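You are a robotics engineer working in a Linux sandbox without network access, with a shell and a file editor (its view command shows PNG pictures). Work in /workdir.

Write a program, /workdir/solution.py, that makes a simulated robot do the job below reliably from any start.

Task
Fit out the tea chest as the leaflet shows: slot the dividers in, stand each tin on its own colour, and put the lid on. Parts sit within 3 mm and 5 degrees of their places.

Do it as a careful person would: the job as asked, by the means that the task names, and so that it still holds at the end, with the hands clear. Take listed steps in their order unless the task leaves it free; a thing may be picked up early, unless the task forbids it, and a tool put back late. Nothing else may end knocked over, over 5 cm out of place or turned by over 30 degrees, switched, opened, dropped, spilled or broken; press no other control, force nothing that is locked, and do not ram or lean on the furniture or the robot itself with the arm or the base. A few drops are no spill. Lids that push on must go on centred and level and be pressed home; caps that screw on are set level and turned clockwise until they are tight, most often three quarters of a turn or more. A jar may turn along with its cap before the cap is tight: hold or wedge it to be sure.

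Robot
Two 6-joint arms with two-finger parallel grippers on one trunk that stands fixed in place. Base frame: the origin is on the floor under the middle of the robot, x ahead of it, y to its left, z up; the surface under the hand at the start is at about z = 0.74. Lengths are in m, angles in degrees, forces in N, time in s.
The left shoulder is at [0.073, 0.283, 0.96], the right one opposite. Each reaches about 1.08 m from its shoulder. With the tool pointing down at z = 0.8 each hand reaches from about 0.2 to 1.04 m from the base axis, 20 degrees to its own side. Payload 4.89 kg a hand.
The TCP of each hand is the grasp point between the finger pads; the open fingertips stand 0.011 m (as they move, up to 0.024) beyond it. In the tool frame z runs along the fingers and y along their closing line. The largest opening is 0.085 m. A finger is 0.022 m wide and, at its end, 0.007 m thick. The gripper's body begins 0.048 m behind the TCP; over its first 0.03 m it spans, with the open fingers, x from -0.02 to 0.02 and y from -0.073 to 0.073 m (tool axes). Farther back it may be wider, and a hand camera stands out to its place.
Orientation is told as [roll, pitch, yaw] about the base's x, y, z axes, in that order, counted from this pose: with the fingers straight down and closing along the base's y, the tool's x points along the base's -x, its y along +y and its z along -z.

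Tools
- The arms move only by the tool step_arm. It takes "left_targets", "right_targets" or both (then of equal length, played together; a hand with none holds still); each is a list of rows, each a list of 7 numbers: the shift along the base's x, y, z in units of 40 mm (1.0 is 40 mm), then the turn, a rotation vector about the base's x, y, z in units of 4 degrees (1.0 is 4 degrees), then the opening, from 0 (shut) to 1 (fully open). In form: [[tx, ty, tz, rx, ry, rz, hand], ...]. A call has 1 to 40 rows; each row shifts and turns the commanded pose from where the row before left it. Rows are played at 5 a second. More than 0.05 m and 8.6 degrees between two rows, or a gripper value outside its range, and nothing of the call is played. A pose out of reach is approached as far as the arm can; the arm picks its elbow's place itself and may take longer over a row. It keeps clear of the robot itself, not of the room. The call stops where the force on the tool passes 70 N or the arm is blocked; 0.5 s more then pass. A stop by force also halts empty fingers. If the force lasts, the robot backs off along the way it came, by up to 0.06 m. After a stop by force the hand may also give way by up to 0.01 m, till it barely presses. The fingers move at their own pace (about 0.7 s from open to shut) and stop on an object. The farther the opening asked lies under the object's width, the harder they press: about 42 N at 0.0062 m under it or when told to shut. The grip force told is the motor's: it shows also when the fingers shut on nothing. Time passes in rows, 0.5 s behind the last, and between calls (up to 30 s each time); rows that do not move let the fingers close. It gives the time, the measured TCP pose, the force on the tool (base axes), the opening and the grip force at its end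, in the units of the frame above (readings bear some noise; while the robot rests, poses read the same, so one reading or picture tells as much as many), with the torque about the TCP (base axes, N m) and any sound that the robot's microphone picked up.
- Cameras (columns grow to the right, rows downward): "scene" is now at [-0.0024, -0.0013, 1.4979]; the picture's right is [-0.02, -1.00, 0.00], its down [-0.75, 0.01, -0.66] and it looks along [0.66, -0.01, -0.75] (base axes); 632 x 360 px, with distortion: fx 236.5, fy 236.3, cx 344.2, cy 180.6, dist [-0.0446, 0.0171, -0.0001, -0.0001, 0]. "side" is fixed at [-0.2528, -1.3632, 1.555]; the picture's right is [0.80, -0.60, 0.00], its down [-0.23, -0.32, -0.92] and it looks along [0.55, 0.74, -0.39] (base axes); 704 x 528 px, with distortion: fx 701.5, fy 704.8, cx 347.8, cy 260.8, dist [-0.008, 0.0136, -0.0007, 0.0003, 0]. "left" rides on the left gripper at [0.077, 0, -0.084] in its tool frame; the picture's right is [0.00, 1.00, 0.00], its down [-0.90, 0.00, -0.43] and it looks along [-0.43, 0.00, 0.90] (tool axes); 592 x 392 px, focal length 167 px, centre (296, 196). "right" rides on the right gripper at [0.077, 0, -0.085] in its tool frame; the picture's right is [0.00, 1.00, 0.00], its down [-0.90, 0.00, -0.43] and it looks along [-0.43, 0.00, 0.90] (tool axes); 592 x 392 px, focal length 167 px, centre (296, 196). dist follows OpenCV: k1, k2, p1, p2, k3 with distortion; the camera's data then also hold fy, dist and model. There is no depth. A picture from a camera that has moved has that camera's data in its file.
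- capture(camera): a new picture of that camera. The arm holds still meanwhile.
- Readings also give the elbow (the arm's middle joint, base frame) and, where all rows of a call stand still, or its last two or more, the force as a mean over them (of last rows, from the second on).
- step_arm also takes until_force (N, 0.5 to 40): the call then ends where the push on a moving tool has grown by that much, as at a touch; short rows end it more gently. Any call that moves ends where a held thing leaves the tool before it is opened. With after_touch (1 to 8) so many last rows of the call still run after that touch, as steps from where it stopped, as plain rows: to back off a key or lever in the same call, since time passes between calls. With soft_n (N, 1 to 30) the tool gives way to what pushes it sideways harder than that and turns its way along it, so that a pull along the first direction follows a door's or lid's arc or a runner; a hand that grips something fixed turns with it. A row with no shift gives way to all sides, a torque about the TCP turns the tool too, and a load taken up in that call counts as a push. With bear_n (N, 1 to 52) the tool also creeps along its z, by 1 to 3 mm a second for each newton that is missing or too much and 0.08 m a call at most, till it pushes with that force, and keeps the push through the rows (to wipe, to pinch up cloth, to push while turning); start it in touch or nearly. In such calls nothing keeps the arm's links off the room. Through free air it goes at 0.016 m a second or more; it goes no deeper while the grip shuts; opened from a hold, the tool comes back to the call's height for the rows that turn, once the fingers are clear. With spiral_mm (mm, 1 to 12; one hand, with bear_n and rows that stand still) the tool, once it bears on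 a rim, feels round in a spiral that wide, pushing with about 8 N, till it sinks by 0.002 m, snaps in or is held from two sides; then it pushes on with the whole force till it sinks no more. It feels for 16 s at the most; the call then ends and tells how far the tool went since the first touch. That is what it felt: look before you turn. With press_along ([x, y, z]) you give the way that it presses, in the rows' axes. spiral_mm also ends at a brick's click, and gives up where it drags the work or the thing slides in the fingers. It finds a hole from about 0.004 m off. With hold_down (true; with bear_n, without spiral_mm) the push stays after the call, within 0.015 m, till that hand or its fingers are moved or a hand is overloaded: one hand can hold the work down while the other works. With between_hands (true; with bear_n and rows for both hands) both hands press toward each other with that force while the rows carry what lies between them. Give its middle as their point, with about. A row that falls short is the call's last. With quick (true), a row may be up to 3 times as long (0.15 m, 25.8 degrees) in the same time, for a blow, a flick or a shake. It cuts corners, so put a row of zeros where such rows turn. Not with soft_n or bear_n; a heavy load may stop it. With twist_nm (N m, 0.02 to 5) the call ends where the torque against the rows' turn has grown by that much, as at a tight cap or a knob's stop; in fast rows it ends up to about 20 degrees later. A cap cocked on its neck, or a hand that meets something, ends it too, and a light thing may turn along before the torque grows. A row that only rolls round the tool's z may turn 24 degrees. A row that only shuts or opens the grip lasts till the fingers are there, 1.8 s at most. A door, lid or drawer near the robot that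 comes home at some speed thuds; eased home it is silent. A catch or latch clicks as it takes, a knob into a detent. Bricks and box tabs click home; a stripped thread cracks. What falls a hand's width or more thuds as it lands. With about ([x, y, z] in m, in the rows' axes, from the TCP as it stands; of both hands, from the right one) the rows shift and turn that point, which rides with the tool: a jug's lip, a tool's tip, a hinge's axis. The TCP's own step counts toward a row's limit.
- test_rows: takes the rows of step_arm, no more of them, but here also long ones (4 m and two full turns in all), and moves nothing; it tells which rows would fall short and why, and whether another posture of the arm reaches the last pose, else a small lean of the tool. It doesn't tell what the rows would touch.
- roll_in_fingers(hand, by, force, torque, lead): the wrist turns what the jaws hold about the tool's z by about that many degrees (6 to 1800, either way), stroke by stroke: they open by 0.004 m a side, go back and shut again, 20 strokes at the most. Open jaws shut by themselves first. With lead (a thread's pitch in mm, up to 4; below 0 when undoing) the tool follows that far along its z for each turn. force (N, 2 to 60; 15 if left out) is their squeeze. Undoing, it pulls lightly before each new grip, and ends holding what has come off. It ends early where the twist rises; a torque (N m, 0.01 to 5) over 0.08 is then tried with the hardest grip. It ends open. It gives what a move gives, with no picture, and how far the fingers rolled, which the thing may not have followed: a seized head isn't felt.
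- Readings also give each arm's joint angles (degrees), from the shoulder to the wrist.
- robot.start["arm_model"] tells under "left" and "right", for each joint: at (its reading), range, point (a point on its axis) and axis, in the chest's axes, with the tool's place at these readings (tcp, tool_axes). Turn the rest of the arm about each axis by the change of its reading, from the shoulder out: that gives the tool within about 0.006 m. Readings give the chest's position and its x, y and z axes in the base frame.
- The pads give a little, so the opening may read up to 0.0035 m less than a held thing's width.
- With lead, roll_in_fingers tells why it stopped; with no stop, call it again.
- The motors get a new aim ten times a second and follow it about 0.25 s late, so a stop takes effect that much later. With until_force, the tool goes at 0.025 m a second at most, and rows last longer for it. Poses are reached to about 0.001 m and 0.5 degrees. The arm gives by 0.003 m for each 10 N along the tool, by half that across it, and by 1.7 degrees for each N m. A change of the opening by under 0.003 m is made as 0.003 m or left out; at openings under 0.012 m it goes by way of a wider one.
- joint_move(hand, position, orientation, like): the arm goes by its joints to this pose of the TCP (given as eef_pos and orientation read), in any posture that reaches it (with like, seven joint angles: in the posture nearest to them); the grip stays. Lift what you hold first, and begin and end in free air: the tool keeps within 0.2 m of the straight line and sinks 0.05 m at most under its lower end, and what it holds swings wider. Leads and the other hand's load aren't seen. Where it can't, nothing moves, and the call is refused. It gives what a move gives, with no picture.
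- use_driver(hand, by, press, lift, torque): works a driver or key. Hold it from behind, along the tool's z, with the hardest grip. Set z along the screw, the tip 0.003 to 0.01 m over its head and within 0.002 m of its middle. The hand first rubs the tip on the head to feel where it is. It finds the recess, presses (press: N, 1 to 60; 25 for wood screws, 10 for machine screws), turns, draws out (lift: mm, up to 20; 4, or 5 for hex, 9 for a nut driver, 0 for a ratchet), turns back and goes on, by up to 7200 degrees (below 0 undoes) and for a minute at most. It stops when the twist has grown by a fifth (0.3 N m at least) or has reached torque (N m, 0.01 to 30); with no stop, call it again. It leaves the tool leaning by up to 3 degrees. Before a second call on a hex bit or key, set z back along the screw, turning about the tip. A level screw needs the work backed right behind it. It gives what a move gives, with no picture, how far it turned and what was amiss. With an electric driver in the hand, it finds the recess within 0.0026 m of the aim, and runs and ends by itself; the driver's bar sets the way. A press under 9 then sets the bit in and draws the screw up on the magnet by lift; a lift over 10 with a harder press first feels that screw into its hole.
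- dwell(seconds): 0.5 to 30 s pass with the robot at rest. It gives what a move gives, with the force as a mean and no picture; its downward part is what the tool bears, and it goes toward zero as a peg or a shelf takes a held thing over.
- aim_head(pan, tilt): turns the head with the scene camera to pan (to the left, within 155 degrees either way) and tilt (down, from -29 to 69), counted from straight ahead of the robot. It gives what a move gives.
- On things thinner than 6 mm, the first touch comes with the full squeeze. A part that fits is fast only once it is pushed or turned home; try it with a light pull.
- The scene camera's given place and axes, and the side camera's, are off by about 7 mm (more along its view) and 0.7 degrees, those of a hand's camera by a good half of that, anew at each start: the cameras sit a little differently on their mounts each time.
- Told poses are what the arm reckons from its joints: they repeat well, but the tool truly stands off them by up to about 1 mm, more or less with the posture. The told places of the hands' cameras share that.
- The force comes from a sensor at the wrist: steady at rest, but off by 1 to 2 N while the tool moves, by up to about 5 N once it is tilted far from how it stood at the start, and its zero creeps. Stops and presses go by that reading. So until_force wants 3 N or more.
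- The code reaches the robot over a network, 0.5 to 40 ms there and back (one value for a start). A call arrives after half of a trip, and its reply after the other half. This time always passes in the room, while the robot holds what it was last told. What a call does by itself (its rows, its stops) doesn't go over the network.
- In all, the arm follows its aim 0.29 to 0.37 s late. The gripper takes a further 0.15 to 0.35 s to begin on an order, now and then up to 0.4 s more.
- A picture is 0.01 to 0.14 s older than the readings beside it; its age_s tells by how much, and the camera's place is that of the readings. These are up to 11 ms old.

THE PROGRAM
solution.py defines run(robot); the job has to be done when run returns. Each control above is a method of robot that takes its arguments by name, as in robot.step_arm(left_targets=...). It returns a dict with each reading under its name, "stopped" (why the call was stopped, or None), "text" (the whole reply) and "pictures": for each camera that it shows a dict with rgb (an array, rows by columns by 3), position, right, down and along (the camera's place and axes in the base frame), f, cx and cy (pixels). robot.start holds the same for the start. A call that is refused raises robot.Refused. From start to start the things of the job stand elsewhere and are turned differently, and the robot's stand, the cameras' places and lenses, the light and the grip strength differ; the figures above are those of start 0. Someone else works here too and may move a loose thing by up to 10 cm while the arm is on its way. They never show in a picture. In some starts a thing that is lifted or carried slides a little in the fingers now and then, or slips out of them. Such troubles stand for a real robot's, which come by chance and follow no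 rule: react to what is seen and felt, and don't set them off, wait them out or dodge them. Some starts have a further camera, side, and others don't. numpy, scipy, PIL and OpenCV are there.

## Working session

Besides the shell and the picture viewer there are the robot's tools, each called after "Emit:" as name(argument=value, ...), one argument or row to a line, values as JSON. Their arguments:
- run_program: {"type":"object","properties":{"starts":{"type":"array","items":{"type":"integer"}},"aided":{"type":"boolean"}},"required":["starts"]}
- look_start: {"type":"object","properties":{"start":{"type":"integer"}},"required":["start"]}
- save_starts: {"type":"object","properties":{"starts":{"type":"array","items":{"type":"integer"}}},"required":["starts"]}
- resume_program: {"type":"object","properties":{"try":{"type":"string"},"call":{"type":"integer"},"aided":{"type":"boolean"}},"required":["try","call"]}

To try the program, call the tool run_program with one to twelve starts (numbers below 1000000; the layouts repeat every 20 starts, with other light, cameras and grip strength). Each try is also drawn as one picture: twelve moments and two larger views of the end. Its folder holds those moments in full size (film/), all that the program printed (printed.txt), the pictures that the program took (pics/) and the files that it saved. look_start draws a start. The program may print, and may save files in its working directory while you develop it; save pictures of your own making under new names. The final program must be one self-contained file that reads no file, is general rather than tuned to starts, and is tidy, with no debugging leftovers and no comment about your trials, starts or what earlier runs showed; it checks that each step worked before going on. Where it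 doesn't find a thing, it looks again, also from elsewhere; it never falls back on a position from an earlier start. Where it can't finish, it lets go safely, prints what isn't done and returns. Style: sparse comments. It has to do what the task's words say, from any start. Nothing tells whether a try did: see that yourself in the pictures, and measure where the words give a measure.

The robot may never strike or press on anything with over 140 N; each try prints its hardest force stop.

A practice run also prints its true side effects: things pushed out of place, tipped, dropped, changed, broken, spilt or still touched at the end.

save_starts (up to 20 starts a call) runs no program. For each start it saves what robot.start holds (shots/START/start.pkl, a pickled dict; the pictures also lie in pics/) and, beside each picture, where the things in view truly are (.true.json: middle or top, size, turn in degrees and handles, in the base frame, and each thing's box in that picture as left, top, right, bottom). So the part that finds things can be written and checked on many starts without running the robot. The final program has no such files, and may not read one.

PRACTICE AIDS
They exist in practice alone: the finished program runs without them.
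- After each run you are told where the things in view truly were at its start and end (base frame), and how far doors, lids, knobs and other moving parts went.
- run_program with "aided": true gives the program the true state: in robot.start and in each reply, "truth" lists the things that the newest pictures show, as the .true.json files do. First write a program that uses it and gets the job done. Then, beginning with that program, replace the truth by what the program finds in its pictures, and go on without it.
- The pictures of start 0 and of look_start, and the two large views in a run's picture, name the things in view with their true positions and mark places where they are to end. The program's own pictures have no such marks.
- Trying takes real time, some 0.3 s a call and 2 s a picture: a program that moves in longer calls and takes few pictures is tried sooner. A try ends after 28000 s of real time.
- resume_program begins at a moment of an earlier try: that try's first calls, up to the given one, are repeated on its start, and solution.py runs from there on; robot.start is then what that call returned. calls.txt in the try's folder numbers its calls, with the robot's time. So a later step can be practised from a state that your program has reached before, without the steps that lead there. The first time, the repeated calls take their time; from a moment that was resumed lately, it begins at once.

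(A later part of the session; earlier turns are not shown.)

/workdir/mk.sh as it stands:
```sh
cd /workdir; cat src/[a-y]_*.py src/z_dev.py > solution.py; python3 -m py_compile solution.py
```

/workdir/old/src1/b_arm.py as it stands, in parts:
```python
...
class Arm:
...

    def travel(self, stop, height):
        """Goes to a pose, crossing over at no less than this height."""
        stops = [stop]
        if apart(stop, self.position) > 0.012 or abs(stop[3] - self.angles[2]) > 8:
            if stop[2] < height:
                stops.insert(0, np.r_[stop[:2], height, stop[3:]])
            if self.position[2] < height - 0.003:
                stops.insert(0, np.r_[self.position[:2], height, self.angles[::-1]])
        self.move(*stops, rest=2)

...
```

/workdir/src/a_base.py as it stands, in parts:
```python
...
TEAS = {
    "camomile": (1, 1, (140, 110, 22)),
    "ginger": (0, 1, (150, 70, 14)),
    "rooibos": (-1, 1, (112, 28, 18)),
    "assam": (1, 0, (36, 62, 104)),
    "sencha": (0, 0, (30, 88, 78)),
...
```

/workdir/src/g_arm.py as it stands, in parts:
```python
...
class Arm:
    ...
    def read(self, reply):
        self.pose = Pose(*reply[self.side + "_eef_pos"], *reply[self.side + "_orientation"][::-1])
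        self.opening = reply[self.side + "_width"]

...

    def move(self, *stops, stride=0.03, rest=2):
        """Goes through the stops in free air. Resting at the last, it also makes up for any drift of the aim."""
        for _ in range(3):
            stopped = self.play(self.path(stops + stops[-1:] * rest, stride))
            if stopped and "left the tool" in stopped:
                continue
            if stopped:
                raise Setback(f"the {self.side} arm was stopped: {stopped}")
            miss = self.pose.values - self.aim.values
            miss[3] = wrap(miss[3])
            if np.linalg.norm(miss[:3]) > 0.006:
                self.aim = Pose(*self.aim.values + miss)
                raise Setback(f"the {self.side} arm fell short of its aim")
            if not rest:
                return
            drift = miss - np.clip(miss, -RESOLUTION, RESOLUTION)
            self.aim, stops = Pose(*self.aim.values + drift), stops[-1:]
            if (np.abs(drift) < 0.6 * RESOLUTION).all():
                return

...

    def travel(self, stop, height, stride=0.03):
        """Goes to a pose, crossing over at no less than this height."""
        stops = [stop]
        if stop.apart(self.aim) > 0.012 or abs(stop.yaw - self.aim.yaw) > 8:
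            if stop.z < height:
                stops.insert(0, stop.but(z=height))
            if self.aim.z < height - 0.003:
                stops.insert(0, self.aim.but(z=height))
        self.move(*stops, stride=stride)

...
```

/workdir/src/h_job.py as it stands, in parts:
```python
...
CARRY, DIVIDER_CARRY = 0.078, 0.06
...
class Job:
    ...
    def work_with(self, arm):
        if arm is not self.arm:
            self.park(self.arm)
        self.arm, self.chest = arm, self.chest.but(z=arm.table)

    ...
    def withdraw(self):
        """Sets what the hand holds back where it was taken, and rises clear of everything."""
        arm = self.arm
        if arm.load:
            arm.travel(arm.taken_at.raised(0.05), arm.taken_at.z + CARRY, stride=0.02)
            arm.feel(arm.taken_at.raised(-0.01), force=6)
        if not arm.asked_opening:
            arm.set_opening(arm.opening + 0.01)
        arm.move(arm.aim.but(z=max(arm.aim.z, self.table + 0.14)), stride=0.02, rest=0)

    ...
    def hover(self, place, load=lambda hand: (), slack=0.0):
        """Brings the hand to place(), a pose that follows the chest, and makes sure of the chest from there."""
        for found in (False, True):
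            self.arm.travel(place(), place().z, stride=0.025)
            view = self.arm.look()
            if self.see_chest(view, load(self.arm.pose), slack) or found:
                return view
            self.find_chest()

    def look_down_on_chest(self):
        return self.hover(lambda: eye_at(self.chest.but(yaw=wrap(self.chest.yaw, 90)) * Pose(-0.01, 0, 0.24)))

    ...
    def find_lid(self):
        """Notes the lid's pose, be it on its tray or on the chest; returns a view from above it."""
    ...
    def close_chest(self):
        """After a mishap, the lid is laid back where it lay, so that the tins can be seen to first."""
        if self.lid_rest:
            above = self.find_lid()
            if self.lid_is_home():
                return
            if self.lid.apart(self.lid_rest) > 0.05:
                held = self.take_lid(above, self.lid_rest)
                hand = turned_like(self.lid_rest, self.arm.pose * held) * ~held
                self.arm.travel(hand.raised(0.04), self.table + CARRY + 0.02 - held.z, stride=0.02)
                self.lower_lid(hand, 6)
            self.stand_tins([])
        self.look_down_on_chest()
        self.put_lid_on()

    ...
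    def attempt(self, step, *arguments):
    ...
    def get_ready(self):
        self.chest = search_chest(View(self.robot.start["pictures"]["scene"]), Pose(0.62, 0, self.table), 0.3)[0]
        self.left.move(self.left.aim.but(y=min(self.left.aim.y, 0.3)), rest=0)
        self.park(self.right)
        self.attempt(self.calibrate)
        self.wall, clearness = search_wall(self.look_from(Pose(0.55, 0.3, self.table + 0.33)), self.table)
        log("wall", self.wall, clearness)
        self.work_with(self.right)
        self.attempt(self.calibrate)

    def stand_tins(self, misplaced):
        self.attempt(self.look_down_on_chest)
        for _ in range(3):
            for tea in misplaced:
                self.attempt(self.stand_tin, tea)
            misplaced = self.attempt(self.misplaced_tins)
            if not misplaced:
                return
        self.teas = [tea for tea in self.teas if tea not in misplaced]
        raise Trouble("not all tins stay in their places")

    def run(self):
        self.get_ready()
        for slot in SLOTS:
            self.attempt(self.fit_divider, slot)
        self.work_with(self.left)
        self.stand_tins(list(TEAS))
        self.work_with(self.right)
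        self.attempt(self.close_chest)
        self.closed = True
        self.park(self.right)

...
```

```bash
cd /workdir; cat src/c_chest.py src/d_wood.py; cat exp_survey.py fallen.py dig.py drops.py ov.py dev.py; ls runs | tail -50; nproc
```

```text
# ---------------------------------------------------------------- the chest

def chest_boxes(chest, slots=(), teas=()):
    boxes = walls(chest, np.subtract(LIP_HALF, 0.001), 0.008, RIM)
    boxes += [divider_box(slot_pose(chest, slot), slot[0]) for slot in slots]
    return boxes + [part for tea in teas for part in tin_boxes(cell_pose(chest, tea))]


def chest_model(slots=(), teas=(), others=()):
    """The chest with these slots and cells filled; others are further boxes in the way."""
    parts = [edge_rectangle(np.r_[PATCH_PITCH * (column, row), FLOOR], PATCH_HALF, CREAM - colour, 7)
             for tea, (column, row, colour) in TEAS.items() if tea not in teas]
    if slots:
        parts.append(edge_rectangle(UP * RIM, LINER_HALF, count=36, part=0.93))
        parts.append(edge_rectangle(UP * SHOULDER, CHEST_HALF, count=24, part=0.93))
    edges = np.vstack(parts)
    return lambda pose: (edges, chest_boxes(pose, slots, teas) + list(others))


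def chest_probes(teas):
    """Points of the chest and the colours that they show from above."""
    probes = []
    for tea, (column, row, colour) in TEAS.items():
        z, spread = (FLOOR + TIN_HEIGHT, 0.011) if tea in teas else (FLOOR, 0.014)
        probes += [(*(CELL_PITCH * (column, row) + (dx, dy)), z, *tint(colour))
                   for dx in (-spread, spread) for dy in (-spread, spread)]
    rim = edge_rectangle(UP * RIM, np.add(LINER_HALF, 0.005), count=5)
    return np.array(probes + [(*point, *tint(WOOD)) for point in rim[:, :3]])


def correlation(seen, expected, weight):
    """Normalised correlation over the first axis, each colour feature about its own mean."""
    count = weight.sum(0) + 1e-6
    seen, expected = (weight * (a - (weight * a).sum(0) / count) for a in (seen, expected))
    energy = ((seen ** 2).sum((0, -1)) + 0.3) * ((expected ** 2).sum((0, -1)) + 0.3)
    return (seen * expected).sum((0, -1)) / np.sqrt(energy)


def search_chest(view, near, half, teas=(), yaws=np.arange(-180, 180, 10), step=0.006):
    """The pose at which the picture is most like the chest, and how like it is."""
    probes, margin = chest_probes(teas), int(0.15 / step)
    maps = {}
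    for z in set(probes[:, 2]):
        points, rgb, valid = view.plan(near.raised(z), half + margin * step, step)
        maps[z] = tint(cv2.blur(rgb, (3, 3))), valid[..., None].astype(np.float32)
    size = len(points) - 2 * margin
    best, best_score = near, -1
    for yaw in yaws:
        corners = np.round(Pose(yaw=yaw).world(probes[:, :3]) / step).astype(int) + margin
        seen, weight = (np.array([maps[z][k][row:row + size, column:column + size]
                                  for z, (column, row, _) in zip(probes[:, 2], corners)]) for k in (0, 1))
        score = correlation(seen, probes[:, None, None, 3:].astype(np.float32), weight)
        score *= np.minimum(weight.mean((0, -1)) / 0.6, 1)
        row, column = np.unravel_index(score.argmax(), score.shape)
        if score[row, column] > best_score:
            best, best_score = Pose(*points[row + margin, column + margin, :2], near.z, yaw), score[row, column]
    if step > 0.003:
        return search_chest(view, best, 0.012, teas, best.yaw + np.arange(-10, 11, 2), 0.002)
    return best, float(best_score)


def calibrate(views, chests):
    """The camera's mount and the chest's pose that agree with several views of the empty chest."""
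    model, state = chest_model(), np.r_[np.zeros(6), chests[-1].values[:4]]
    unit = np.array([0.001] * 3 + [0.2] * 3 + [0.001] * 3 + [0.5])

    def misses(change):
        trial = state + change * unit
        for view in views:
            view.remount(trial[:6])
        return np.concatenate([sighting.misses(Pose(*trial[6:])) for sighting in sightings])

    for _ in range(3):
        sightings = [Sighting(view, model(chest)[0], chest, 2.5, chest_boxes(chest))
                     for view, chest in zip(views, chests)]
        state = state + unit * least_squares(misses, np.zeros(10), loss="cauchy", f_scale=0.5).x
        misses(np.zeros(10))
        chests = [Pose(*state[6:])] * len(views)
    return state[:6], chests[0], min(sighting.support(chests[0]) for sighting in sightings)


def white_balance(views, chest):
    """The gains that bring the lines between the patches to their nominal colour."""
    lines = chest.world(edge_rectangle(UP * FLOOR, CELL_PITCH / 2, count=15, part=2)[:, :3])
    colours = [view.colour(lines, chest_boxes(chest)) for view in views]
    return CREAM / np.median([colour for colour in colours if colour is not None], 0)


# ---------------------------------------------------------------- dividers, lid and wall

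def ridges(rgb, colour, step):
    """How much each place of a map looks like a narrow strip of wood of this colour."""
    rgb = cv2.GaussianBlur(rgb, (0, 0), 0.001 / step)
    warmth = np.maximum(rgb[..., 0] - 0.8 * rgb[..., 2], 0)
    disc = cv2.getStructuringElement(cv2.MORPH_ELLIPSE, (int(0.012 / step) | 1,) * 2)
    above = cv2.morphologyEx(warmth, cv2.MORPH_TOPHAT, disc)
    crest = np.clip(4 * warmth / (cv2.dilate(warmth, disc) + 1) - 2.4, 0, 1)
    return np.minimum(above / (warmth + 16) / 0.25, 1) * crest * likeness(rgb, colour, 0.25)


def sweep(feature, points, lines, yaws, step, allowed):
    """The best pose on a map for a figure of weighted lines (start, end, weight), and its score."""
    radius = int(0.16 / step)
    dots = np.vstack([np.c_[np.linspace(start, end, 150), np.full(150, weight / 150)] for start, end, weight in lines])
    best, best_score = None, -np.inf
    for yaw in yaws:
        kernel = np.zeros((2 * radius + 1,) * 2, np.float32)
        columns, rows = np.round(dots[:, :2] @ Pose(yaw=yaw).axes[:2, :2].T / step).astype(int).T + radius
        np.add.at(kernel, (rows, columns), dots[:, 2])
        score = cv2.filter2D(feature.astype(np.float32), -1, kernel, borderType=cv2.BORDER_CONSTANT) * allowed
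        at = np.unravel_index(score.argmax(), score.shape)
        if score[at] > best_score:
            best, best_score = Pose(*points[at], yaw), float(score[at])
    return best, best_score


def search_divider(view, kind, near, half, avoid=(), yaws=np.arange(-90, 90, 1.5), step=0.0015):
    points, rgb, valid = view.plan(near.raised(DIVIDER_HEIGHT), half + 0.1, step)
    clear = outside(points, avoid, 0.004)
    end = DIVIDER_LENGTH[kind] / 2
    lines = [((-end, 0), (end, 0), 1)]
    lines += [((side * (end + 0.002), 0), (side * (end + 0.009), 0), -0.15) for side in (-1, 1)]
    allowed = clear & (np.abs(points - near.place)[..., :2] < half).all(-1)
    pose, score = sweep(ridges(rgb, DIVIDER_COLOUR[kind], step) * valid * clear, points, lines, yaws, step, allowed)
    return pose.raised(-DIVIDER_HEIGHT), score


def divider_model(kind, held=False):
    """The flanks of a divider's top edge."""
    end, side, top = DIVIDER_LENGTH[kind] / 2 - 0.008, DIVIDER_THICKNESS / 2, DIVIDER_HEIGHT
    fall = (0, 0, 0) if held else (-1, -0.4, 0.2) if kind == "long" else (-1, -1, -1)
    edges = np.vstack([edge_line((-end, sign * side, top), (end, sign * side, top), (0, sign, 0), fall, 50)
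                       for sign in (-1, 1)])
    return lambda pose: (edges[np.abs(np.abs(edges[:, 0]) - 0.031) > 0.006], ())


def find_end(view, kind, pose, reach=0.02, step=0.00025):
    """The divider's pose, shifted along itself to where its near end shows, and how clearly it does."""
    along = np.arange(-reach - 0.01, reach + 0.01, step) - DIVIDER_LENGTH[kind] / 2
    x, y = np.meshgrid(along, [-0.004, -0.0008, 0, 0.0008, 0.004])
    pixels = view.project(pose.world(np.dstack([x, y, 0 * x + DIVIDER_HEIGHT])))
    colours = tint(view.sample(pixels) + 6, 0.5)
    strip = colours[1:4].mean(0)
    relief = np.tanh(np.minimum(*(np.linalg.norm(strip - colours[k], axis=1) for k in (0, 4))) / 0.15)
    wide, fine = int(0.01 / step), int(0.0015 / step)
    jumps = np.zeros(len(along))
    for k in range(fine, len(along) - fine):
        jumps[k] = np.tanh(np.linalg.norm(strip[k:k + fine].mean(0) - strip[k - fine:k].mean(0)) / 0.4)
    best, best_score = 0, -1.0
    for k in np.flatnonzero(view.shows(pixels[2, wide - 2 * fine:-wide - 2 * fine])) + wide:
        rise = relief[k:k + wide].mean() - relief[k - 2 * fine:k].mean()
        score = max(jumps[k] - jumps[k + 2 * fine:k + 2 * wide].max(), 0) * rise
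        if score > best_score:
            best, best_score = along[k] - step / 2 + DIVIDER_LENGTH[kind] / 2, float(score)
    return pose * Pose(best), best_score


def search_lid(view, near, half, avoid=(), step=0.002):
    points, rgb, valid = view.plan(near.raised(LID_HEIGHT), half + 0.13, step)
    clear = outside(points, avoid)
    x, y = np.subtract(LID_HALF, LID_WALL / 2)
    corners = [(x, y), (-x, y), (-x, -y), (x, -y)]
    lines = [(corners[k - 1], corners[k], 0.25) for k in range(4)]
    pose, score = sweep(ridges(rgb, WOOD, step) * valid * clear, points, lines, np.arange(-180, 0, 1.5), step, clear)
    return pose.raised(-LID_HEIGHT), score


def lid_model(pose):
    inner = edge_rectangle(UP * LID_HEIGHT, np.subtract(LID_HALF, LID_WALL), (1, 0.3, -0.3), 30, 0.92)
    outer = edge_rectangle(UP * LID_HEIGHT, LID_HALF, (-0.8, 0.3, 0.5), 30, 0.92)
    return np.vstack([inner, outer]), [box(pose, 0.013, 0.013, KNOB_TOP)]


def measure_lid(views, guesses):
    """The lid's pose that the views bear out best, tilted only if it clearly is, and how well they do."""
    fits = []
    for guess in guesses:
        level = fit_pose(views, lid_model, guess, ALL_AXES[:4], WIDE_REACHES)
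        tilted, support = fit_pose(views, lid_model, level[0], ALL_AXES, WIDE_REACHES)
        fits += [level, (tilted, support - 0.07)]
    return best_of(fits)


def search_wall(view, table, step=0.003):
    """Where on the left the green table ends at the wall, and how clearly it does."""
    points, rgb, valid = view.plan(Pose(0.65, 0.65, table), 0.24, step)
    redness = cv2.GaussianBlur(tint(rgb)[..., 0], (0, 0), 1)
    rise = (np.clip(redness[6:] - redness[:-6], -0.1, 0.25) * valid[3:-3]).mean(1)
    row = np.convolve(rise, np.ones(5), "same").argmax()
    return points[row + 3, 0, 1], float(rise[row])


SEED = 0
_D['plan'] = lambda key: True
def _exp(self):
    self.get_ready()
    def views(x, y):
        tag('dropped', *_D['key'])
        self.withdraw(); self.arm.asked_opening = MAX_OPENING
        for dx, dy, h in ((-0.05, 0, 0.27), (-0.05, 0.1, 0.22), (-0.05, -0.1, 0.22)):
            self.look_from(Pose(x + dx, min(y + dy, .36), self.table + h))
    for slot in SLOTS[0], SLOTS[2], SLOTS[3]:
        _D['key'] = ('fit_divider', slot)
        try: self.fit_divider(slot)
        except Slip: views(self.arm.pose.x, self.arm.pose.y)
        except Setback as e: log('SETBACK', e); self.withdraw()
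    self.work_with(self.left); self.look_down_on_chest()
    for tea in TEAS:
        _D['key'] = ('stand_tin', tea)
        try: self.move_tin(tea)
        except Slip: views(self.arm.pose.x, self.arm.pose.y)
        except Trouble as e: log('SETBACK', e); self.withdraw()
Job.run = _exp
from dev import *
def cases(runs,what):
    out=[]
    for run in runs:
        vs=[v for v in load(run) if v.info['tag'][0]=='dropped']
        for i in range(0,len(vs)-2,3):
            g=vs[i:i+3]; key=g[0].info['tag'][2]
            if (what=='tin')!=isinstance(key,str): continue
            out.append((run,key,g))
    return out
def tr(g,name):
    for v in g[::-1]:
        t=[t for t in v.info['truth'] or [] if name in t['name']]
        if t: return t
    return []
from dev import *
import re
for run in sys.argv[1:]:
    L=open(run+'/log.txt').read().split('\n')
    print('==',run)
    prev=None; n=0; checks=[]
    for l in L:
        m=re.match(r'   (\d+) [lr] ',l)
        if m: n=int(m.group(1))
        if 'SETBACK' in l or 'Trouble' in l and 'raise' not in l or 'Error' in l or 'NOTE' in l: print('  ',l[:150])
        if m and 'stopped' in l and 'TOUCH' not in l: print('  ',l[:330])
        if 'HELD' in l:
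            m=re.search(r"'(.*?)', <(.*?) \|.*'tilt', (\S+)\)",l)
            cur=(m.group(1),np.array(m.group(2).split(),float),float(m.group(3))) if m else None
            if prev and cur and prev[0]==cur[0] and n-prev[3]<4 and (np.linalg.norm(prev[1]-cur[1])>2.5): print('   slide at',n,prev[:3],'->',cur)
            if prev and not cur and n-prev[3]<4: print('   lost at',n,prev[:3])
            prev=cur and (*cur,n)
        m=re.search(r'short of home (\S+)',l)
        if m and abs(float(m.group(1)))>0.0015: print('  ',l)
        m=re.search(r'\] check (\w+) (.*)',l)
        if m:
            if 'None' in l: checks.append(m.group(1)[:3]+':None')
            else:
                v=[float(a) for a in re.findall(r'-?\d+\.\d+',m.group(2))]
                checks.append('%s:%.1f/%.0f'%(m.group(1)[:3],np.hypot(v[0],v[1]),v[3]))
    print('   checks',' '.join(checks))
    vs=pickle.load(open(run+'/views.pkl','rb')); T={}
    for v in vs:
        if v['tag'][0] in('tin audit',): T={t['name']:t for t in v['truth'] or []}
    if 'tea chest' in T:
        c=T['tea chest']; c=Pose(*c['centre'][:2],.74,c['yaw'])
        print('   true',' '.join('%.1f/%.0f'%(1000*Pose(*T[k+' tin']['centre']).apart(cell_pose(c,k)),wrap(T[k+' tin']['yaw']-c.yaw)) for k in TEAS if k+' tin' in T))
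import re,sys
for run in sys.argv[1:]:
    L=open(run+'/log.txt').read().split('\n'); print('==',run)
    for i,l in enumerate(L):
        if 'drop planned' in l:
            m=re.search(r"\((.*)\) (\S+)$",l); name='divider' if 'divider' in l else 'lid' if 'close' in l else re.search(r"'stand_tin', '(\w+)'",l).group(1)
            out=[]; gone=False
            for x in L[i+1:i+60]:
                if 'drop planned' in x: break
                if 'TRUTH' in x and name in x: out.append(x.strip()[6:])
                if 'SETBACK' in x and 'slipped' not in x: break
                if re.search(r'\] (search div|tin \w+ \w+ <.*\d$)',x) and out: break
            print('  ',name,round(float(m.group(2)),1),out[-1] if out else 'same place')
from dev import *
def overlay(v,edges,pose,boxes=(),reach=2.5,S=2,gain=1.3):
    im=cv2.resize(np.clip(v.rgb*gain,0,255).astype(np.uint8),None,fx=S,fy=S,interpolation=cv2.INTER_CUBIC)[...,::-1].copy()
    e=edges[v.sees(pose.world(edges[:,:3]),boxes)]
    for p in v.project(pose.world(e[:,:3])): cv2.circle(im,tuple(np.round((p+.5)*S-.5).astype(int)),1,(0,0,255),-1)
    s=Sighting(v,edges,pose,reach,boxes)
    if s.expected and len(s.edges):
      ok=np.abs(s.misses(pose))<.8
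      for p in v.project(pose.world(s.edges[ok,:3])): cv2.circle(im,tuple(np.round((p+.5)*S-.5).astype(int)),1,(0,255,0),-1)
    return im
def grid(ims,cols):
    while len(ims)%cols: ims.append(0*ims[0])
    return np.vstack([np.hstack(ims[i:i+cols]) for i in range(0,len(ims),cols)])
import glob, pickle, cv2, numpy as np, sys, json
G = {}
src = ''.join(open(f).read() for f in sorted(glob.glob('/workdir/src/[a-y]_*.py')))
exec(compile(src, 'sol', 'exec'), globals())
np.set_printoptions(precision=4, suppress=True, linewidth=200)
Pose.__repr__ = lambda p: "<%.1f %.1f %.1f | %.1f %.1f %.1f>" % (*(p.place * 1000), *p.values[3:])
def log(*a): pass
def load(run):
    out = []
    for v in pickle.load(open(run + '/views.pkl', 'rb')):
        pic = dict(v['picture']); pic['rgb'] = cv2.imread(run + '/' + v['file'])[..., ::-1].copy()
        view = View(pic, v['mount'], v['gain'], v['opening'])
        view.info = v; view.hand = Pose(*v['pose']); view.run = run
        out.append(view)
    return out
def truths(view, name):
    return [Pose(*t['centre'][:2], t['foot_top_z'][0], t['yaw']) for t in view.info['truth'] or [] if name in t['name']]
def ray(view, u, v):
    p = view.picture
    xy = np.array([(u - p['cx'] + .5) / p['f'], (v - p['cy'] + .5) / p.get('fy', p['f'])]); x0 = xy.copy()
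    if p.get('dist') is not None:
        for _ in range(20):
            r2 = (xy ** 2).sum(); xy = x0 / (1 + p['dist'][0] * r2 + p['dist'][1] * r2 ** 2)
    return np.r_[xy, 1] @ view.axes
def onz(view, u, v, z):
    d = ray(view, u, v); return view.eye + d * (z - view.eye[2]) / d[2]
def start(s): return pickle.load(open(f'/workdir/shots/{s}/start.pkl', 'rb'))
def run_names(vs):
  cal=[v for v in vs if v.info['tag'][0]=='calib' and v.info['side']=='left']
  later=[v for v in vs if v.info['tag'][0].startswith('tin')]
  for v in cal: v.remount(later[0].info['mount'])
  chest=fit_pose(cal[:5],chest_model(),truths(cal[0],'tea chest')[0],('x','y','z','yaw'))[0]
  return read_patches(cal[:5],chest)
008_start9
009_start5
010_start0
010_start1
010_start2
010_start3
010_start4
010_start5
011_start0
012_start1
012_start2
012_start4
012_start5
012_start6
012_start7
012_start8
012_start9
013_start4
013_start8
014_start10
014_start11
014_start12
014_start13
014_start14
014_start15
014_start16
014_start8
015_start11
015_start17
015_start18
015_start19
015_start20
015_start21
015_start22
015_start23
016_start24
016_start25
016_start26
016_start27
016_start28
016_start29
016_start30
016_start31
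016_start32
016_start33
017_start0
017_start1
017_start2
017_start3
017_start5
2
```

```bash
cd /workdir; cp -r src old/src_017; python3 - <<'E'
import re
p='src/g_arm.py'; s=open(p).read()
s=s.replace('''    def move(self, *stops, stride=0.03, rest=2):
        """Goes through the stops in free air. Resting at the last, it also makes up for any drift of the aim."""
        for _ in range(3):''','''    def move(self, *stops, stride=None, rest=2):
        """Goes through the stops in free air. Resting at the last, it also makes up for any drift of the aim."""
        stride = stride or (0.016 if self.load else 0.03)
        for _ in range(3):''')
s=s.replace("def travel(self, stop, height, stride=0.03):","def travel(self, stop, height):").replace("self.move(*stops, stride=stride)","self.move(*stops)")
open(p,'w').write(s)
p='src/h_job.py'; s=open(p).read()
s=s.replace("arm.taken_at.z + CARRY, stride=0.02)","arm.taken_at.z + CARRY)")
s=s.replace("self.arm.travel(place(), place().z, stride=0.025)","self.arm.travel(place(), place().z)")
s=s.replace("self.table + CARRY + 0.02 - held.z, stride=0.02)","self.table + CARRY + 0.02 - held.z)")
s=s.replace('''        if self.lid_rest:
            above = self.find_lid()''','''        self.work_with(self.right)
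        if self.lid_rest:
            above = self.find_lid()''')
s=s.replace('''            self.stand_tins([])
        self.look_down_on_chest()''','''            self.stand_tins([])
            self.work_with(self.right)
        self.look_down_on_chest()''')
s=s.replace('''    def stand_tins(self, misplaced):
        self.attempt(self.look_down_on_chest)''','''    def stand_tins(self, misplaced):
        self.work_with(self.left)
        self.attempt(self.look_down_on_chest)''')
s=s.replace('''        self.work_with(self.left)
        self.stand_tins(list(TEAS))
        self.work_with(self.right)
''','''        self.stand_tins(list(TEAS))
''')
open(p,'w').write(s)
E
grep -n "stride=0.02[05)]" src/*.py; sh mk.sh
```

```text
(no output)
```

Emit:
run_program(
  starts=[34,35,36,37,38,39,40,41],
  aided=true,
)

```text
start 34: the program ran to its end; ended at 701 s after 370 calls; force stops 0; side effects: none; picture: runs/018_start34/film.png
truly, at the start (base frame, m): tea chest middle [0.649, 0.062, 0.761], turned -83.0 degrees; long divider middle [0.678, -0.124, 0.76], turned -3.0 degrees; short divider middle [0.674, -0.18, 0.76], turned -3.0 degrees; long divider middle [0.676, -0.152, 0.76], turned -3.0 degrees; short divider middle [0.673, -0.208, 0.76], turned -3.0 degrees; rooibos tin middle [0.63, 0.281, 0.772], turned -99.0 degrees; ginger tin middle [0.555, 0.438, 0.772], turned -116.0 degrees; camomile tin middle [0.709, 0.358, 0.772], turned -65.0 degrees; mint tin middle [0.549, 0.261, 0.772], turned 121.0 degrees; sencha tin middle [0.714, 0.27, 0.772], turned -102.0 degrees; assam tin middle [0.633, 0.437, 0.772], turned -65.0 degrees; berry tin middle [0.553, 0.36, 0.772], turned -99.0 degrees; rose tin middle [0.711, 0.436, 0.772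], turned -82.0 degrees; oolong tin middle [0.631, 0.359, 0.772], turned -116.0 degrees; glazed lid middle [0.666, -0.328, 0.776], turned -93.0 degrees; cream tray middle [0.631, 0.359, 0.747], turned -91.0 degrees
truly, at the end (base frame, m): tea chest middle [0.649, 0.062, 0.761], turned -82.0 degrees; long divider middle [0.621, 0.058, 0.764], turned -82.0 degrees; short divider middle [0.645, 0.093, 0.764], turned 8.0 degrees; long divider middle [0.678, 0.066, 0.764], turned -83.0 degrees; short divider middle [0.653, 0.031, 0.764], turned 7.0 degrees; rooibos tin middle [0.699, 0.132, 0.776], turned -83.0 degrees; ginger tin middle [0.707, 0.071, 0.776], turned -83.0 degrees; camomile tin middle [0.715, 0.009, 0.776], turned -83.0 degrees; mint tin middle [0.641, 0.124, 0.776], turned -82.0 degrees; sencha tin middle [0.649, 0.062, 0.776], turned -83.0 degrees; assam tin middle [0.656, 0.002, 0.776], turned -81.0 degrees; berry tin middle [0.585, 0.116, 0.776], turned -82.0 degrees; rose tin middle [0.592, 0.054, 0.776], turned -83.0 degrees; oolong tin middle [0.6, -0.007, 0.776], turned -81.0 degrees; glazed lid middle [0.649, 0.063, 0.806], turned -83.0 degrees; cream tray middle [0.631, 0.359, 0.747], turned -91.0 degrees
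END calls 370 cpu 62

start 35: the program ran to its end; ended at 729 s after 392 calls; force stops 0; side effects: none; picture: runs/018_start35/film.png
truly, at the start (base frame, m): tea chest middle [0.664, -0.003, 0.761], turned -91.0 degrees; long divider middle [0.693, -0.207, 0.76], turned -21.0 degrees; short divider middle [0.673, -0.259, 0.76], turned -21.0 degrees; long divider middle [0.683, -0.233, 0.76], turned -21.0 degrees; short divider middle [0.663, -0.285, 0.76], turned -21.0 degrees; rooibos tin middle [0.506, 0.148, 0.768], turned 124.0 degrees; ginger tin middle [0.568, 0.343, 0.772], turned -112.0 degrees; camomile tin middle [0.748, 0.283, 0.772], turned 84.0 degrees; mint tin middle [0.577, 0.187, 0.772], turned -78.0 degrees; sencha tin middle [0.733, 0.197, 0.772], turned -112.0 degrees; assam tin middle [0.646, 0.348, 0.772], turned -61.0 degrees; berry tin middle [0.619, 0.268, 0.772], turned -157.0 degrees; rose tin middle [0.723, 0.352, 0.772], turned -78.0 degrees; oolong tin middle [0.645, 0.193, 0.772], turned 11.0 degrees; glazed lid middle [0.62, -0.398, 0.776], turned -111.0 degrees; black tray middle [0.641, -0.342, 0.747], turned -111.0 degrees
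truly, at the end (base frame, m): tea chest middle [0.663, -0.004, 0.761], turned -91.0 degrees; long divider middle [0.635, -0.003, 0.764], turned 88.0 degrees; short divider middle [0.663, -0.035, 0.764], turned -2.0 degrees; long divider middle [0.693, -0.004, 0.764], turned 88.0 degrees; short divider middle [0.665, 0.027, 0.764], turned -2.0 degrees; rooibos tin middle [0.724, 0.057, 0.776], turned -92.0 degrees; ginger tin middle [0.722, -0.005, 0.776], turned -91.0 degrees; camomile tin middle [0.721, -0.068, 0.776], turned -91.0 degrees; mint tin middle [0.665, 0.058, 0.776], turned -91.0 degrees; sencha tin middle [0.663, -0.005, 0.776], turned -92.0 degrees; assam tin middle [0.662, -0.066, 0.776], turned -91.0 degrees; berry tin middle [0.608, 0.06, 0.776], turned -92.0 degrees; rose tin middle [0.607, -0.002, 0.776], turned -92.0 degrees; oolong tin middle [0.604, -0.064, 0.776], turned -92.0 degrees; glazed lid middle [0.664, -0.004, 0.806], turned -92.0 degrees; black tray middle [0.641, -0.342, 0.747], turned -111.0 degrees
END calls 392 cpu 57

start 36: the program ran to its end; ended at 654 s after 349 calls; force stops 0; side effects: none; picture: runs/018_start36/film.png
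truly, at the start (base frame, m): tea chest middle [0.557, -0.012, 0.761], turned -89.0 degrees; long divider middle [0.59, -0.177, 0.76], turned -6.0 degrees; short divider middle [0.584, -0.233, 0.76], turned -6.0 degrees; long divider middle [0.587, -0.205, 0.76], turned -6.0 degrees; short divider middle [0.581, -0.26, 0.76], turned -6.0 degrees; rooibos tin middle [0.59, 0.225, 0.772], turned -95.0 degrees; ginger tin middle [0.504, 0.377, 0.772], turned -112.0 degrees; camomile tin middle [0.664, 0.307, 0.772], turned -61.0 degrees; mint tin middle [0.512, 0.221, 0.772], turned -78.0 degrees; sencha tin middle [0.668, 0.229, 0.772], turned -112.0 degrees; assam tin middle [0.582, 0.381, 0.772], turned -61.0 degrees; berry tin middle [0.508, 0.299, 0.772], turned -95.0 degrees; rose tin middle [0.66, 0.385, 0.772], turned -78.0 degrees; oolong tin middle [0.586, 0.303, 0.772], turned -112.0 degrees; glazed lid middle [0.568, -0.381, 0.776], turned -96.0 degrees; cream tray middle [0.586, 0.303, 0.747], turned -87.0 degrees
truly, at the end (base frame, m): tea chest middle [0.557, -0.011, 0.761], turned -89.0 degrees; long divider middle [0.528, -0.011, 0.764], turned -89.0 degrees; short divider middle [0.557, -0.042, 0.764], turned 1.0 degrees; long divider middle [0.586, -0.01, 0.764], turned -89.0 degrees; short divider middle [0.557, 0.02, 0.764], turned 1.0 degrees; rooibos tin middle [0.614, 0.051, 0.776], turned -89.0 degrees; ginger tin middle [0.616, -0.01, 0.776], turned -90.0 degrees; camomile tin middle [0.616, -0.072, 0.776], turned -89.0 degrees; mint tin middle [0.556, 0.052, 0.776], turned -89.0 degrees; sencha tin middle [0.557, -0.011, 0.776], turned -89.0 degrees; assam tin middle [0.558, -0.072, 0.776], turned -89.0 degrees; berry tin middle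 [0.499, 0.051, 0.776], turned -89.0 degrees; rose tin middle [0.5, -0.012, 0.776], turned -89.0 degrees; oolong tin middle [0.5, -0.074, 0.776], turned -89.0 degrees; glazed lid middle [0.557, -0.011, 0.806], turned -89.0 degrees; black tray middle [0.575, -0.321, 0.747], turned -96.0 degrees
END calls 349 cpu 58

start 37: the program ran to its end; ended at 723 s after 389 calls; force stops 0; side effects: none; picture: runs/018_start37/film.png
truly, at the start (base frame, m): tea chest middle [0.624, 0.007, 0.761], turned -96.0 degrees; long divider middle [0.682, -0.176, 0.76], turned -4.0 degrees; short divider middle [0.679, -0.232, 0.76], turned -4.0 degrees; long divider middle [0.68, -0.204, 0.76], turned -4.0 degrees; short divider middle [0.677, -0.26, 0.76], turned -4.0 degrees; rooibos tin middle [0.656, 0.227, 0.772], turned -3.0 degrees; ginger tin middle [0.6, 0.383, 0.772], turned -122.0 degrees; camomile tin middle [0.752, 0.295, 0.772], turned 111.0 degrees; mint tin middle [0.581, 0.228, 0.772], turned -88.0 degrees; sencha tin middle [0.736, 0.209, 0.772], turned -122.0 degrees; assam tin middle [0.677, 0.373, 0.772], turned -71.0 degrees; berry tin middle [0.59, 0.306, 0.772], turned -105.0 degrees; rose tin middle [0.755, 0.364, 0.772], turned -88.0 degrees; oolong tin middle [0.668, 0.296, 0.772], turned -122.0 degrees; glazed lid middle [0.668, -0.38, 0.776], turned -94.0 degrees; cream tray middle [0.668, 0.296, 0.747], turned -97.0 degrees
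truly, at the end (base frame, m): tea chest middle [0.623, 0.006, 0.761], turned -96.0 degrees; long divider middle [0.595, 0.01, 0.764], turned 84.0 degrees; short divider middle [0.621, -0.024, 0.764], turned -6.0 degrees; long divider middle [0.653, 0.004, 0.764], turned 84.0 degrees; short divider middle [0.627, 0.037, 0.764], turned -6.0 degrees; rooibos tin middle [0.689, 0.063, 0.776], turned -95.0 degrees; ginger tin middle [0.682, 0.001, 0.776], turned -96.0 degrees; camomile tin middle [0.675, -0.062, 0.776], turned -96.0 degrees; mint tin middle [0.629, 0.067, 0.776], turned -96.0 degrees; sencha tin middle [0.623, 0.005, 0.776], turned -97.0 degrees; assam tin middle [0.616, -0.055, 0.776], turned -96.0 degrees; berry tin middle [0.572, 0.073, 0.776], turned -95.0 degrees; rose tin middle [0.567, 0.012, 0.776], turned -96.0 degrees; oolong tin middle [0.56, -0.049, 0.776], turned -96.0 degrees; glazed lid middle [0.624, 0.006, 0.806], turned -96.0 degrees; cream tray middle [0.668, 0.296, 0.747], turned -97.0 degrees
END calls 389 cpu 61

start 38: the program ran to its end; ended at 581 s after 311 calls; force stops 0; side effects: none; picture: runs/018_start38/film.png
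truly, at the start (base frame, m): tea chest middle [0.617, -0.014, 0.761], turned -92.0 degrees; long divider middle [0.654, -0.176, 0.76], turned -1.0 degrees; short divider middle [0.653, -0.232, 0.76], turned -1.0 degrees; long divider middle [0.654, -0.204, 0.76], turned -1.0 degrees; short divider middle [0.653, -0.26, 0.76], turned -1.0 degrees; rooibos tin middle [0.647, 0.253, 0.772], turned -94.0 degrees; ginger tin middle [0.586, 0.34, 0.772], turned -120.0 degrees; camomile tin middle [0.647, 0.184, 0.772], turned 16.0 degrees; mint tin middle [0.574, 0.163, 0.772], turned 60.0 degrees; sencha tin middle [0.728, 0.171, 0.772], turned -120.0 degrees; assam tin middle [0.664, 0.333, 0.772], turned -69.0 degrees; berry tin middle [0.584, 0.239, 0.772], turned 6.0 degrees; rose tin middle [0.742, 0.326, 0.772], turned -86.0 degrees; oolong tin middle [0.502, 0.252, 0.768], turned 66.0 degrees; glazed lid middle [0.651, -0.381, 0.776], turned -91.0 degrees; cream tray middle [0.657, 0.256, 0.747], turned -95.0 degrees
truly, at the end (base frame, m): tea chest middle [0.616, -0.014, 0.761], turned -91.0 degrees; long divider middle [0.587, -0.014, 0.764], turned 89.0 degrees; short divider middle [0.616, -0.045, 0.764], turned -1.0 degrees; long divider middle [0.645, -0.015, 0.764], turned 89.0 degrees; short divider middle [0.617, 0.017, 0.764], turned -1.0 degrees; rooibos tin middle [0.677, 0.046, 0.776], turned -92.0 degrees; ginger tin middle [0.675, -0.014, 0.776], turned -92.0 degrees; camomile tin middle [0.672, -0.078, 0.776], turned -93.0 degrees; mint tin middle [0.548, 0.202, 0.769], turned 15.0 degrees; sencha tin middle [0.616, -0.014, 0.776], turned -91.0 degrees; assam tin middle [0.616, -0.076, 0.776], turned -91.0 degrees; berry tin middle [0.585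, 0.243, 0.772], turned 1.0 degrees; rose tin middle [0.742, 0.326, 0.772], turned -86.0 degrees; oolong tin middle [0.502, 0.252, 0.768], turned 66.0 degrees; glazed lid middle [0.651, -0.385, 0.776], turned -91.0 degrees; black tray middle [0.652, -0.321, 0.747], turned -91.0 degrees
Stopped: the mint tin isn't to be seen. Not in place: the mint tin, the oolong tin, the rose tin, the berry tin, the lid.
END calls 311 cpu 57

start 39: the program ran to its end; ended at 725 s after 385 calls; force stops 0; side effects: none; picture: runs/018_start39/film.png
truly, at the start (base frame, m): tea chest middle [0.566, -0.002, 0.761], turned -87.0 degrees; long divider middle [0.576, -0.173, 0.76], turned -2.0 degrees; short divider middle [0.575, -0.229, 0.76], turned -2.0 degrees; long divider middle [0.576, -0.201, 0.76], turned -2.0 degrees; short divider middle [0.574, -0.257, 0.76], turned -2.0 degrees; rooibos tin middle [0.658, 0.178, 0.772], turned -99.0 degrees; ginger tin middle [0.584, 0.336, 0.772], turned -116.0 degrees; camomile tin middle [0.738, 0.254, 0.772], turned -65.0 degrees; mint tin middle [0.508, 0.298, 0.768], turned 167.0 degrees; sencha tin middle [0.756, 0.162, 0.772], turned 65.0 degrees; assam tin middle [0.662, 0.334, 0.772], turned -65.0 degrees; berry tin middle [0.582, 0.258, 0.772], turned -99.0 degrees; rose tin middle [0.74, 0.332, 0.772], turned -82.0 degrees; oolong tin middle [0.577, 0.19, 0.772], turned 141.0 degrees; glazed lid middle [0.57, -0.378, 0.776], turned -92.0 degrees; cream tray middle [0.66, 0.256, 0.747], turned -91.0 degrees
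truly, at the end (base frame, m): tea chest middle [0.566, -0.002, 0.761], turned -87.0 degrees; long divider middle [0.537, -0.004, 0.764], turned -87.0 degrees; short divider middle [0.568, -0.033, 0.764], turned 3.0 degrees; long divider middle [0.595, -0.001, 0.764], turned -87.0 degrees; short divider middle [0.565, 0.029, 0.764], turned 3.0 degrees; rooibos tin middle [0.621, 0.063, 0.776], turned -87.0 degrees; ginger tin middle [0.624, 0.002, 0.776], turned -88.0 degrees; camomile tin middle [0.628, -0.062, 0.776], turned -88.0 degrees; mint tin middle [0.564, 0.06, 0.776], turned -87.0 degrees; sencha tin middle [0.566, -0.003, 0.776], turned -87.0 degrees; assam tin middle [0.569, -0.064, 0.776], turned -87.0 degrees; berry tin middle [0.506, 0.058, 0.776], turned -87.0 degrees; rose tin middle [0.51, -0.005, 0.776], turned -87.0 degrees; oolong tin middle [0.512, -0.066, 0.776], turned -88.0 degrees; glazed lid middle [0.567, -0.002, 0.806], turned -87.0 degrees; black tray middle [0.572, -0.318, 0.747], turned -92.0 degrees
END calls 385 cpu 63

start 40: the program ran to its end; ended at 891 s after 504 calls; force stops 0; side effects: none; picture: runs/018_start40/film.png
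truly, at the start (base frame, m): tea chest middle [0.613, -0.015, 0.761], turned -172.0 degrees; long divider middle [0.672, -0.173, 0.76], turned 0.0 degrees; short divider middle [0.673, -0.229, 0.76], turned 0.0 degrees; long divider middle [0.673, -0.201, 0.76], turned 0.0 degrees; short divider middle [0.673, -0.257, 0.76], turned 0.0 degrees; rooibos tin middle [0.675, 0.246, 0.772], turned -106.0 degrees; ginger tin middle [0.587, 0.337, 0.772], turned -108.0 degrees; camomile tin middle [0.751, 0.278, 0.772], turned -57.0 degrees; mint tin middle [0.606, 0.182, 0.772], turned -74.0 degrees; sencha tin middle [0.761, 0.201, 0.772], turned -108.0 degrees; assam tin middle [0.664, 0.346, 0.772], turned -57.0 degrees; berry tin middle [0.508, 0.182, 0.768], turned -42.0 degrees; rose tin middle [0.742, 0.356, 0.772], turned -74.0 degrees; oolong tin middle [0.575, 0.258, 0.772], turned -16.0 degrees; glazed lid middle [0.674, -0.378, 0.776], turned -90.0 degrees; cream tray middle [0.674, 0.269, 0.747], turned -83.0 degrees
truly, at the end (base frame, m): tea chest middle [0.624, -0.03, 0.761], turned -177.0 degrees; long divider middle [0.673, -0.172, 0.76], turned 0.0 degrees; short divider middle [0.674, -0.228, 0.76], turned 0.0 degrees; long divider middle [0.626, -0.058, 0.764], turned 3.0 degrees; short divider middle [0.621, 0.0, 0.764], turned 4.0 degrees; rooibos tin middle [0.675, 0.246, 0.772], turned -106.0 degrees; ginger tin middle [0.587, 0.337, 0.772], turned -108.0 degrees; camomile tin middle [0.751, 0.278, 0.772], turned -57.0 degrees; mint tin middle [0.606, 0.182, 0.772], turned -74.0 degrees; sencha tin middle [0.761, 0.201, 0.772], turned -108.0 degrees; assam tin middle [0.664, 0.346, 0.772], turned -57.0 degrees; berry tin middle [0.508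, 0.182, 0.768], turned -42.0 degrees; rose tin middle [0.742, 0.356, 0.772], turned -74.0 degrees; oolong tin middle [0.575, 0.258, 0.772], turned -16.0 degrees; glazed lid middle [0.674, -0.381, 0.776], turned -90.0 degrees; black tray middle [0.673, -0.317, 0.747], turned -90.0 degrees
Stopped: the short divider doesn't go into its slots. Not in place: a short divider, a short divider, the camomile tin, the ginger tin, the rooibos tin, the assam tin, the sencha tin, the mint tin, the oolong tin, the rose tin, the berry tin, the lid.
END calls 504 cpu 36

start 41: the program ran to its end; ended at 639 s after 339 calls; force stops 0; side effects: none; picture: runs/018_start41/film.png
truly, at the start (base frame, m): tea chest middle [0.65, 0.082, 0.761], turned -90.0 degrees; long divider middle [0.693, -0.101, 0.76], turned -11.0 degrees; short divider middle [0.683, -0.156, 0.76], turned -11.0 degrees; long divider middle [0.688, -0.129, 0.76], turned -11.0 degrees; short divider middle [0.677, -0.184, 0.76], turned -11.0 degrees; rooibos tin middle [0.627, 0.276, 0.772], turned -104.0 degrees; ginger tin middle [0.565, 0.439, 0.772], turned -121.0 degrees; camomile tin middle [0.712, 0.346, 0.772], turned -70.0 degrees; mint tin middle [0.549, 0.284, 0.772], turned -87.0 degrees; sencha tin middle [0.705, 0.268, 0.772], turned -121.0 degrees; assam tin middle [0.643, 0.431, 0.772], turned -70.0 degrees; berry tin middle [0.557, 0.362, 0.772], turned -104.0 degrees; rose tin middle [0.72, 0.424, 0.772], turned -87.0 degrees; oolong tin middle [0.635, 0.354, 0.772], turned -121.0 degrees; glazed lid middle [0.655, -0.303, 0.776], turned -101.0 degrees; cream tray middle [0.635, 0.354, 0.747], turned -96.0 degrees
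truly, at the end (base frame, m): tea chest middle [0.65, 0.082, 0.761], turned -90.0 degrees; long divider middle [0.622, 0.082, 0.764], turned 90.0 degrees; short divider middle [0.651, 0.051, 0.764], turned 0.0 degrees; long divider middle [0.68, 0.083, 0.764], turned 90.0 degrees; short divider middle [0.651, 0.113, 0.764], turned 0.0 degrees; rooibos tin middle [0.71, 0.145, 0.776], turned -90.0 degrees; ginger tin middle [0.709, 0.082, 0.776], turned -90.0 degrees; camomile tin middle [0.709, 0.021, 0.776], turned -90.0 degrees; mint tin middle [0.651, 0.145, 0.776], turned -90.0 degrees; sencha tin middle [0.652, 0.082, 0.776], turned -90.0 degrees; assam tin middle [0.65, 0.021, 0.776], turned -90.0 degrees; berry tin middle [0.592, 0.144, 0.776], turned -90.0 degrees; rose tin middle [0.594, 0.083, 0.776], turned -90.0 degrees; oolong tin middle [0.592, 0.019, 0.776], turned -90.0 degrees; glazed lid middle [0.651, 0.082, 0.806], turned -90.0 degrees; cream tray middle [0.635, 0.354, 0.747], turned -96.0 degrees
END calls 339 cpu 56
```

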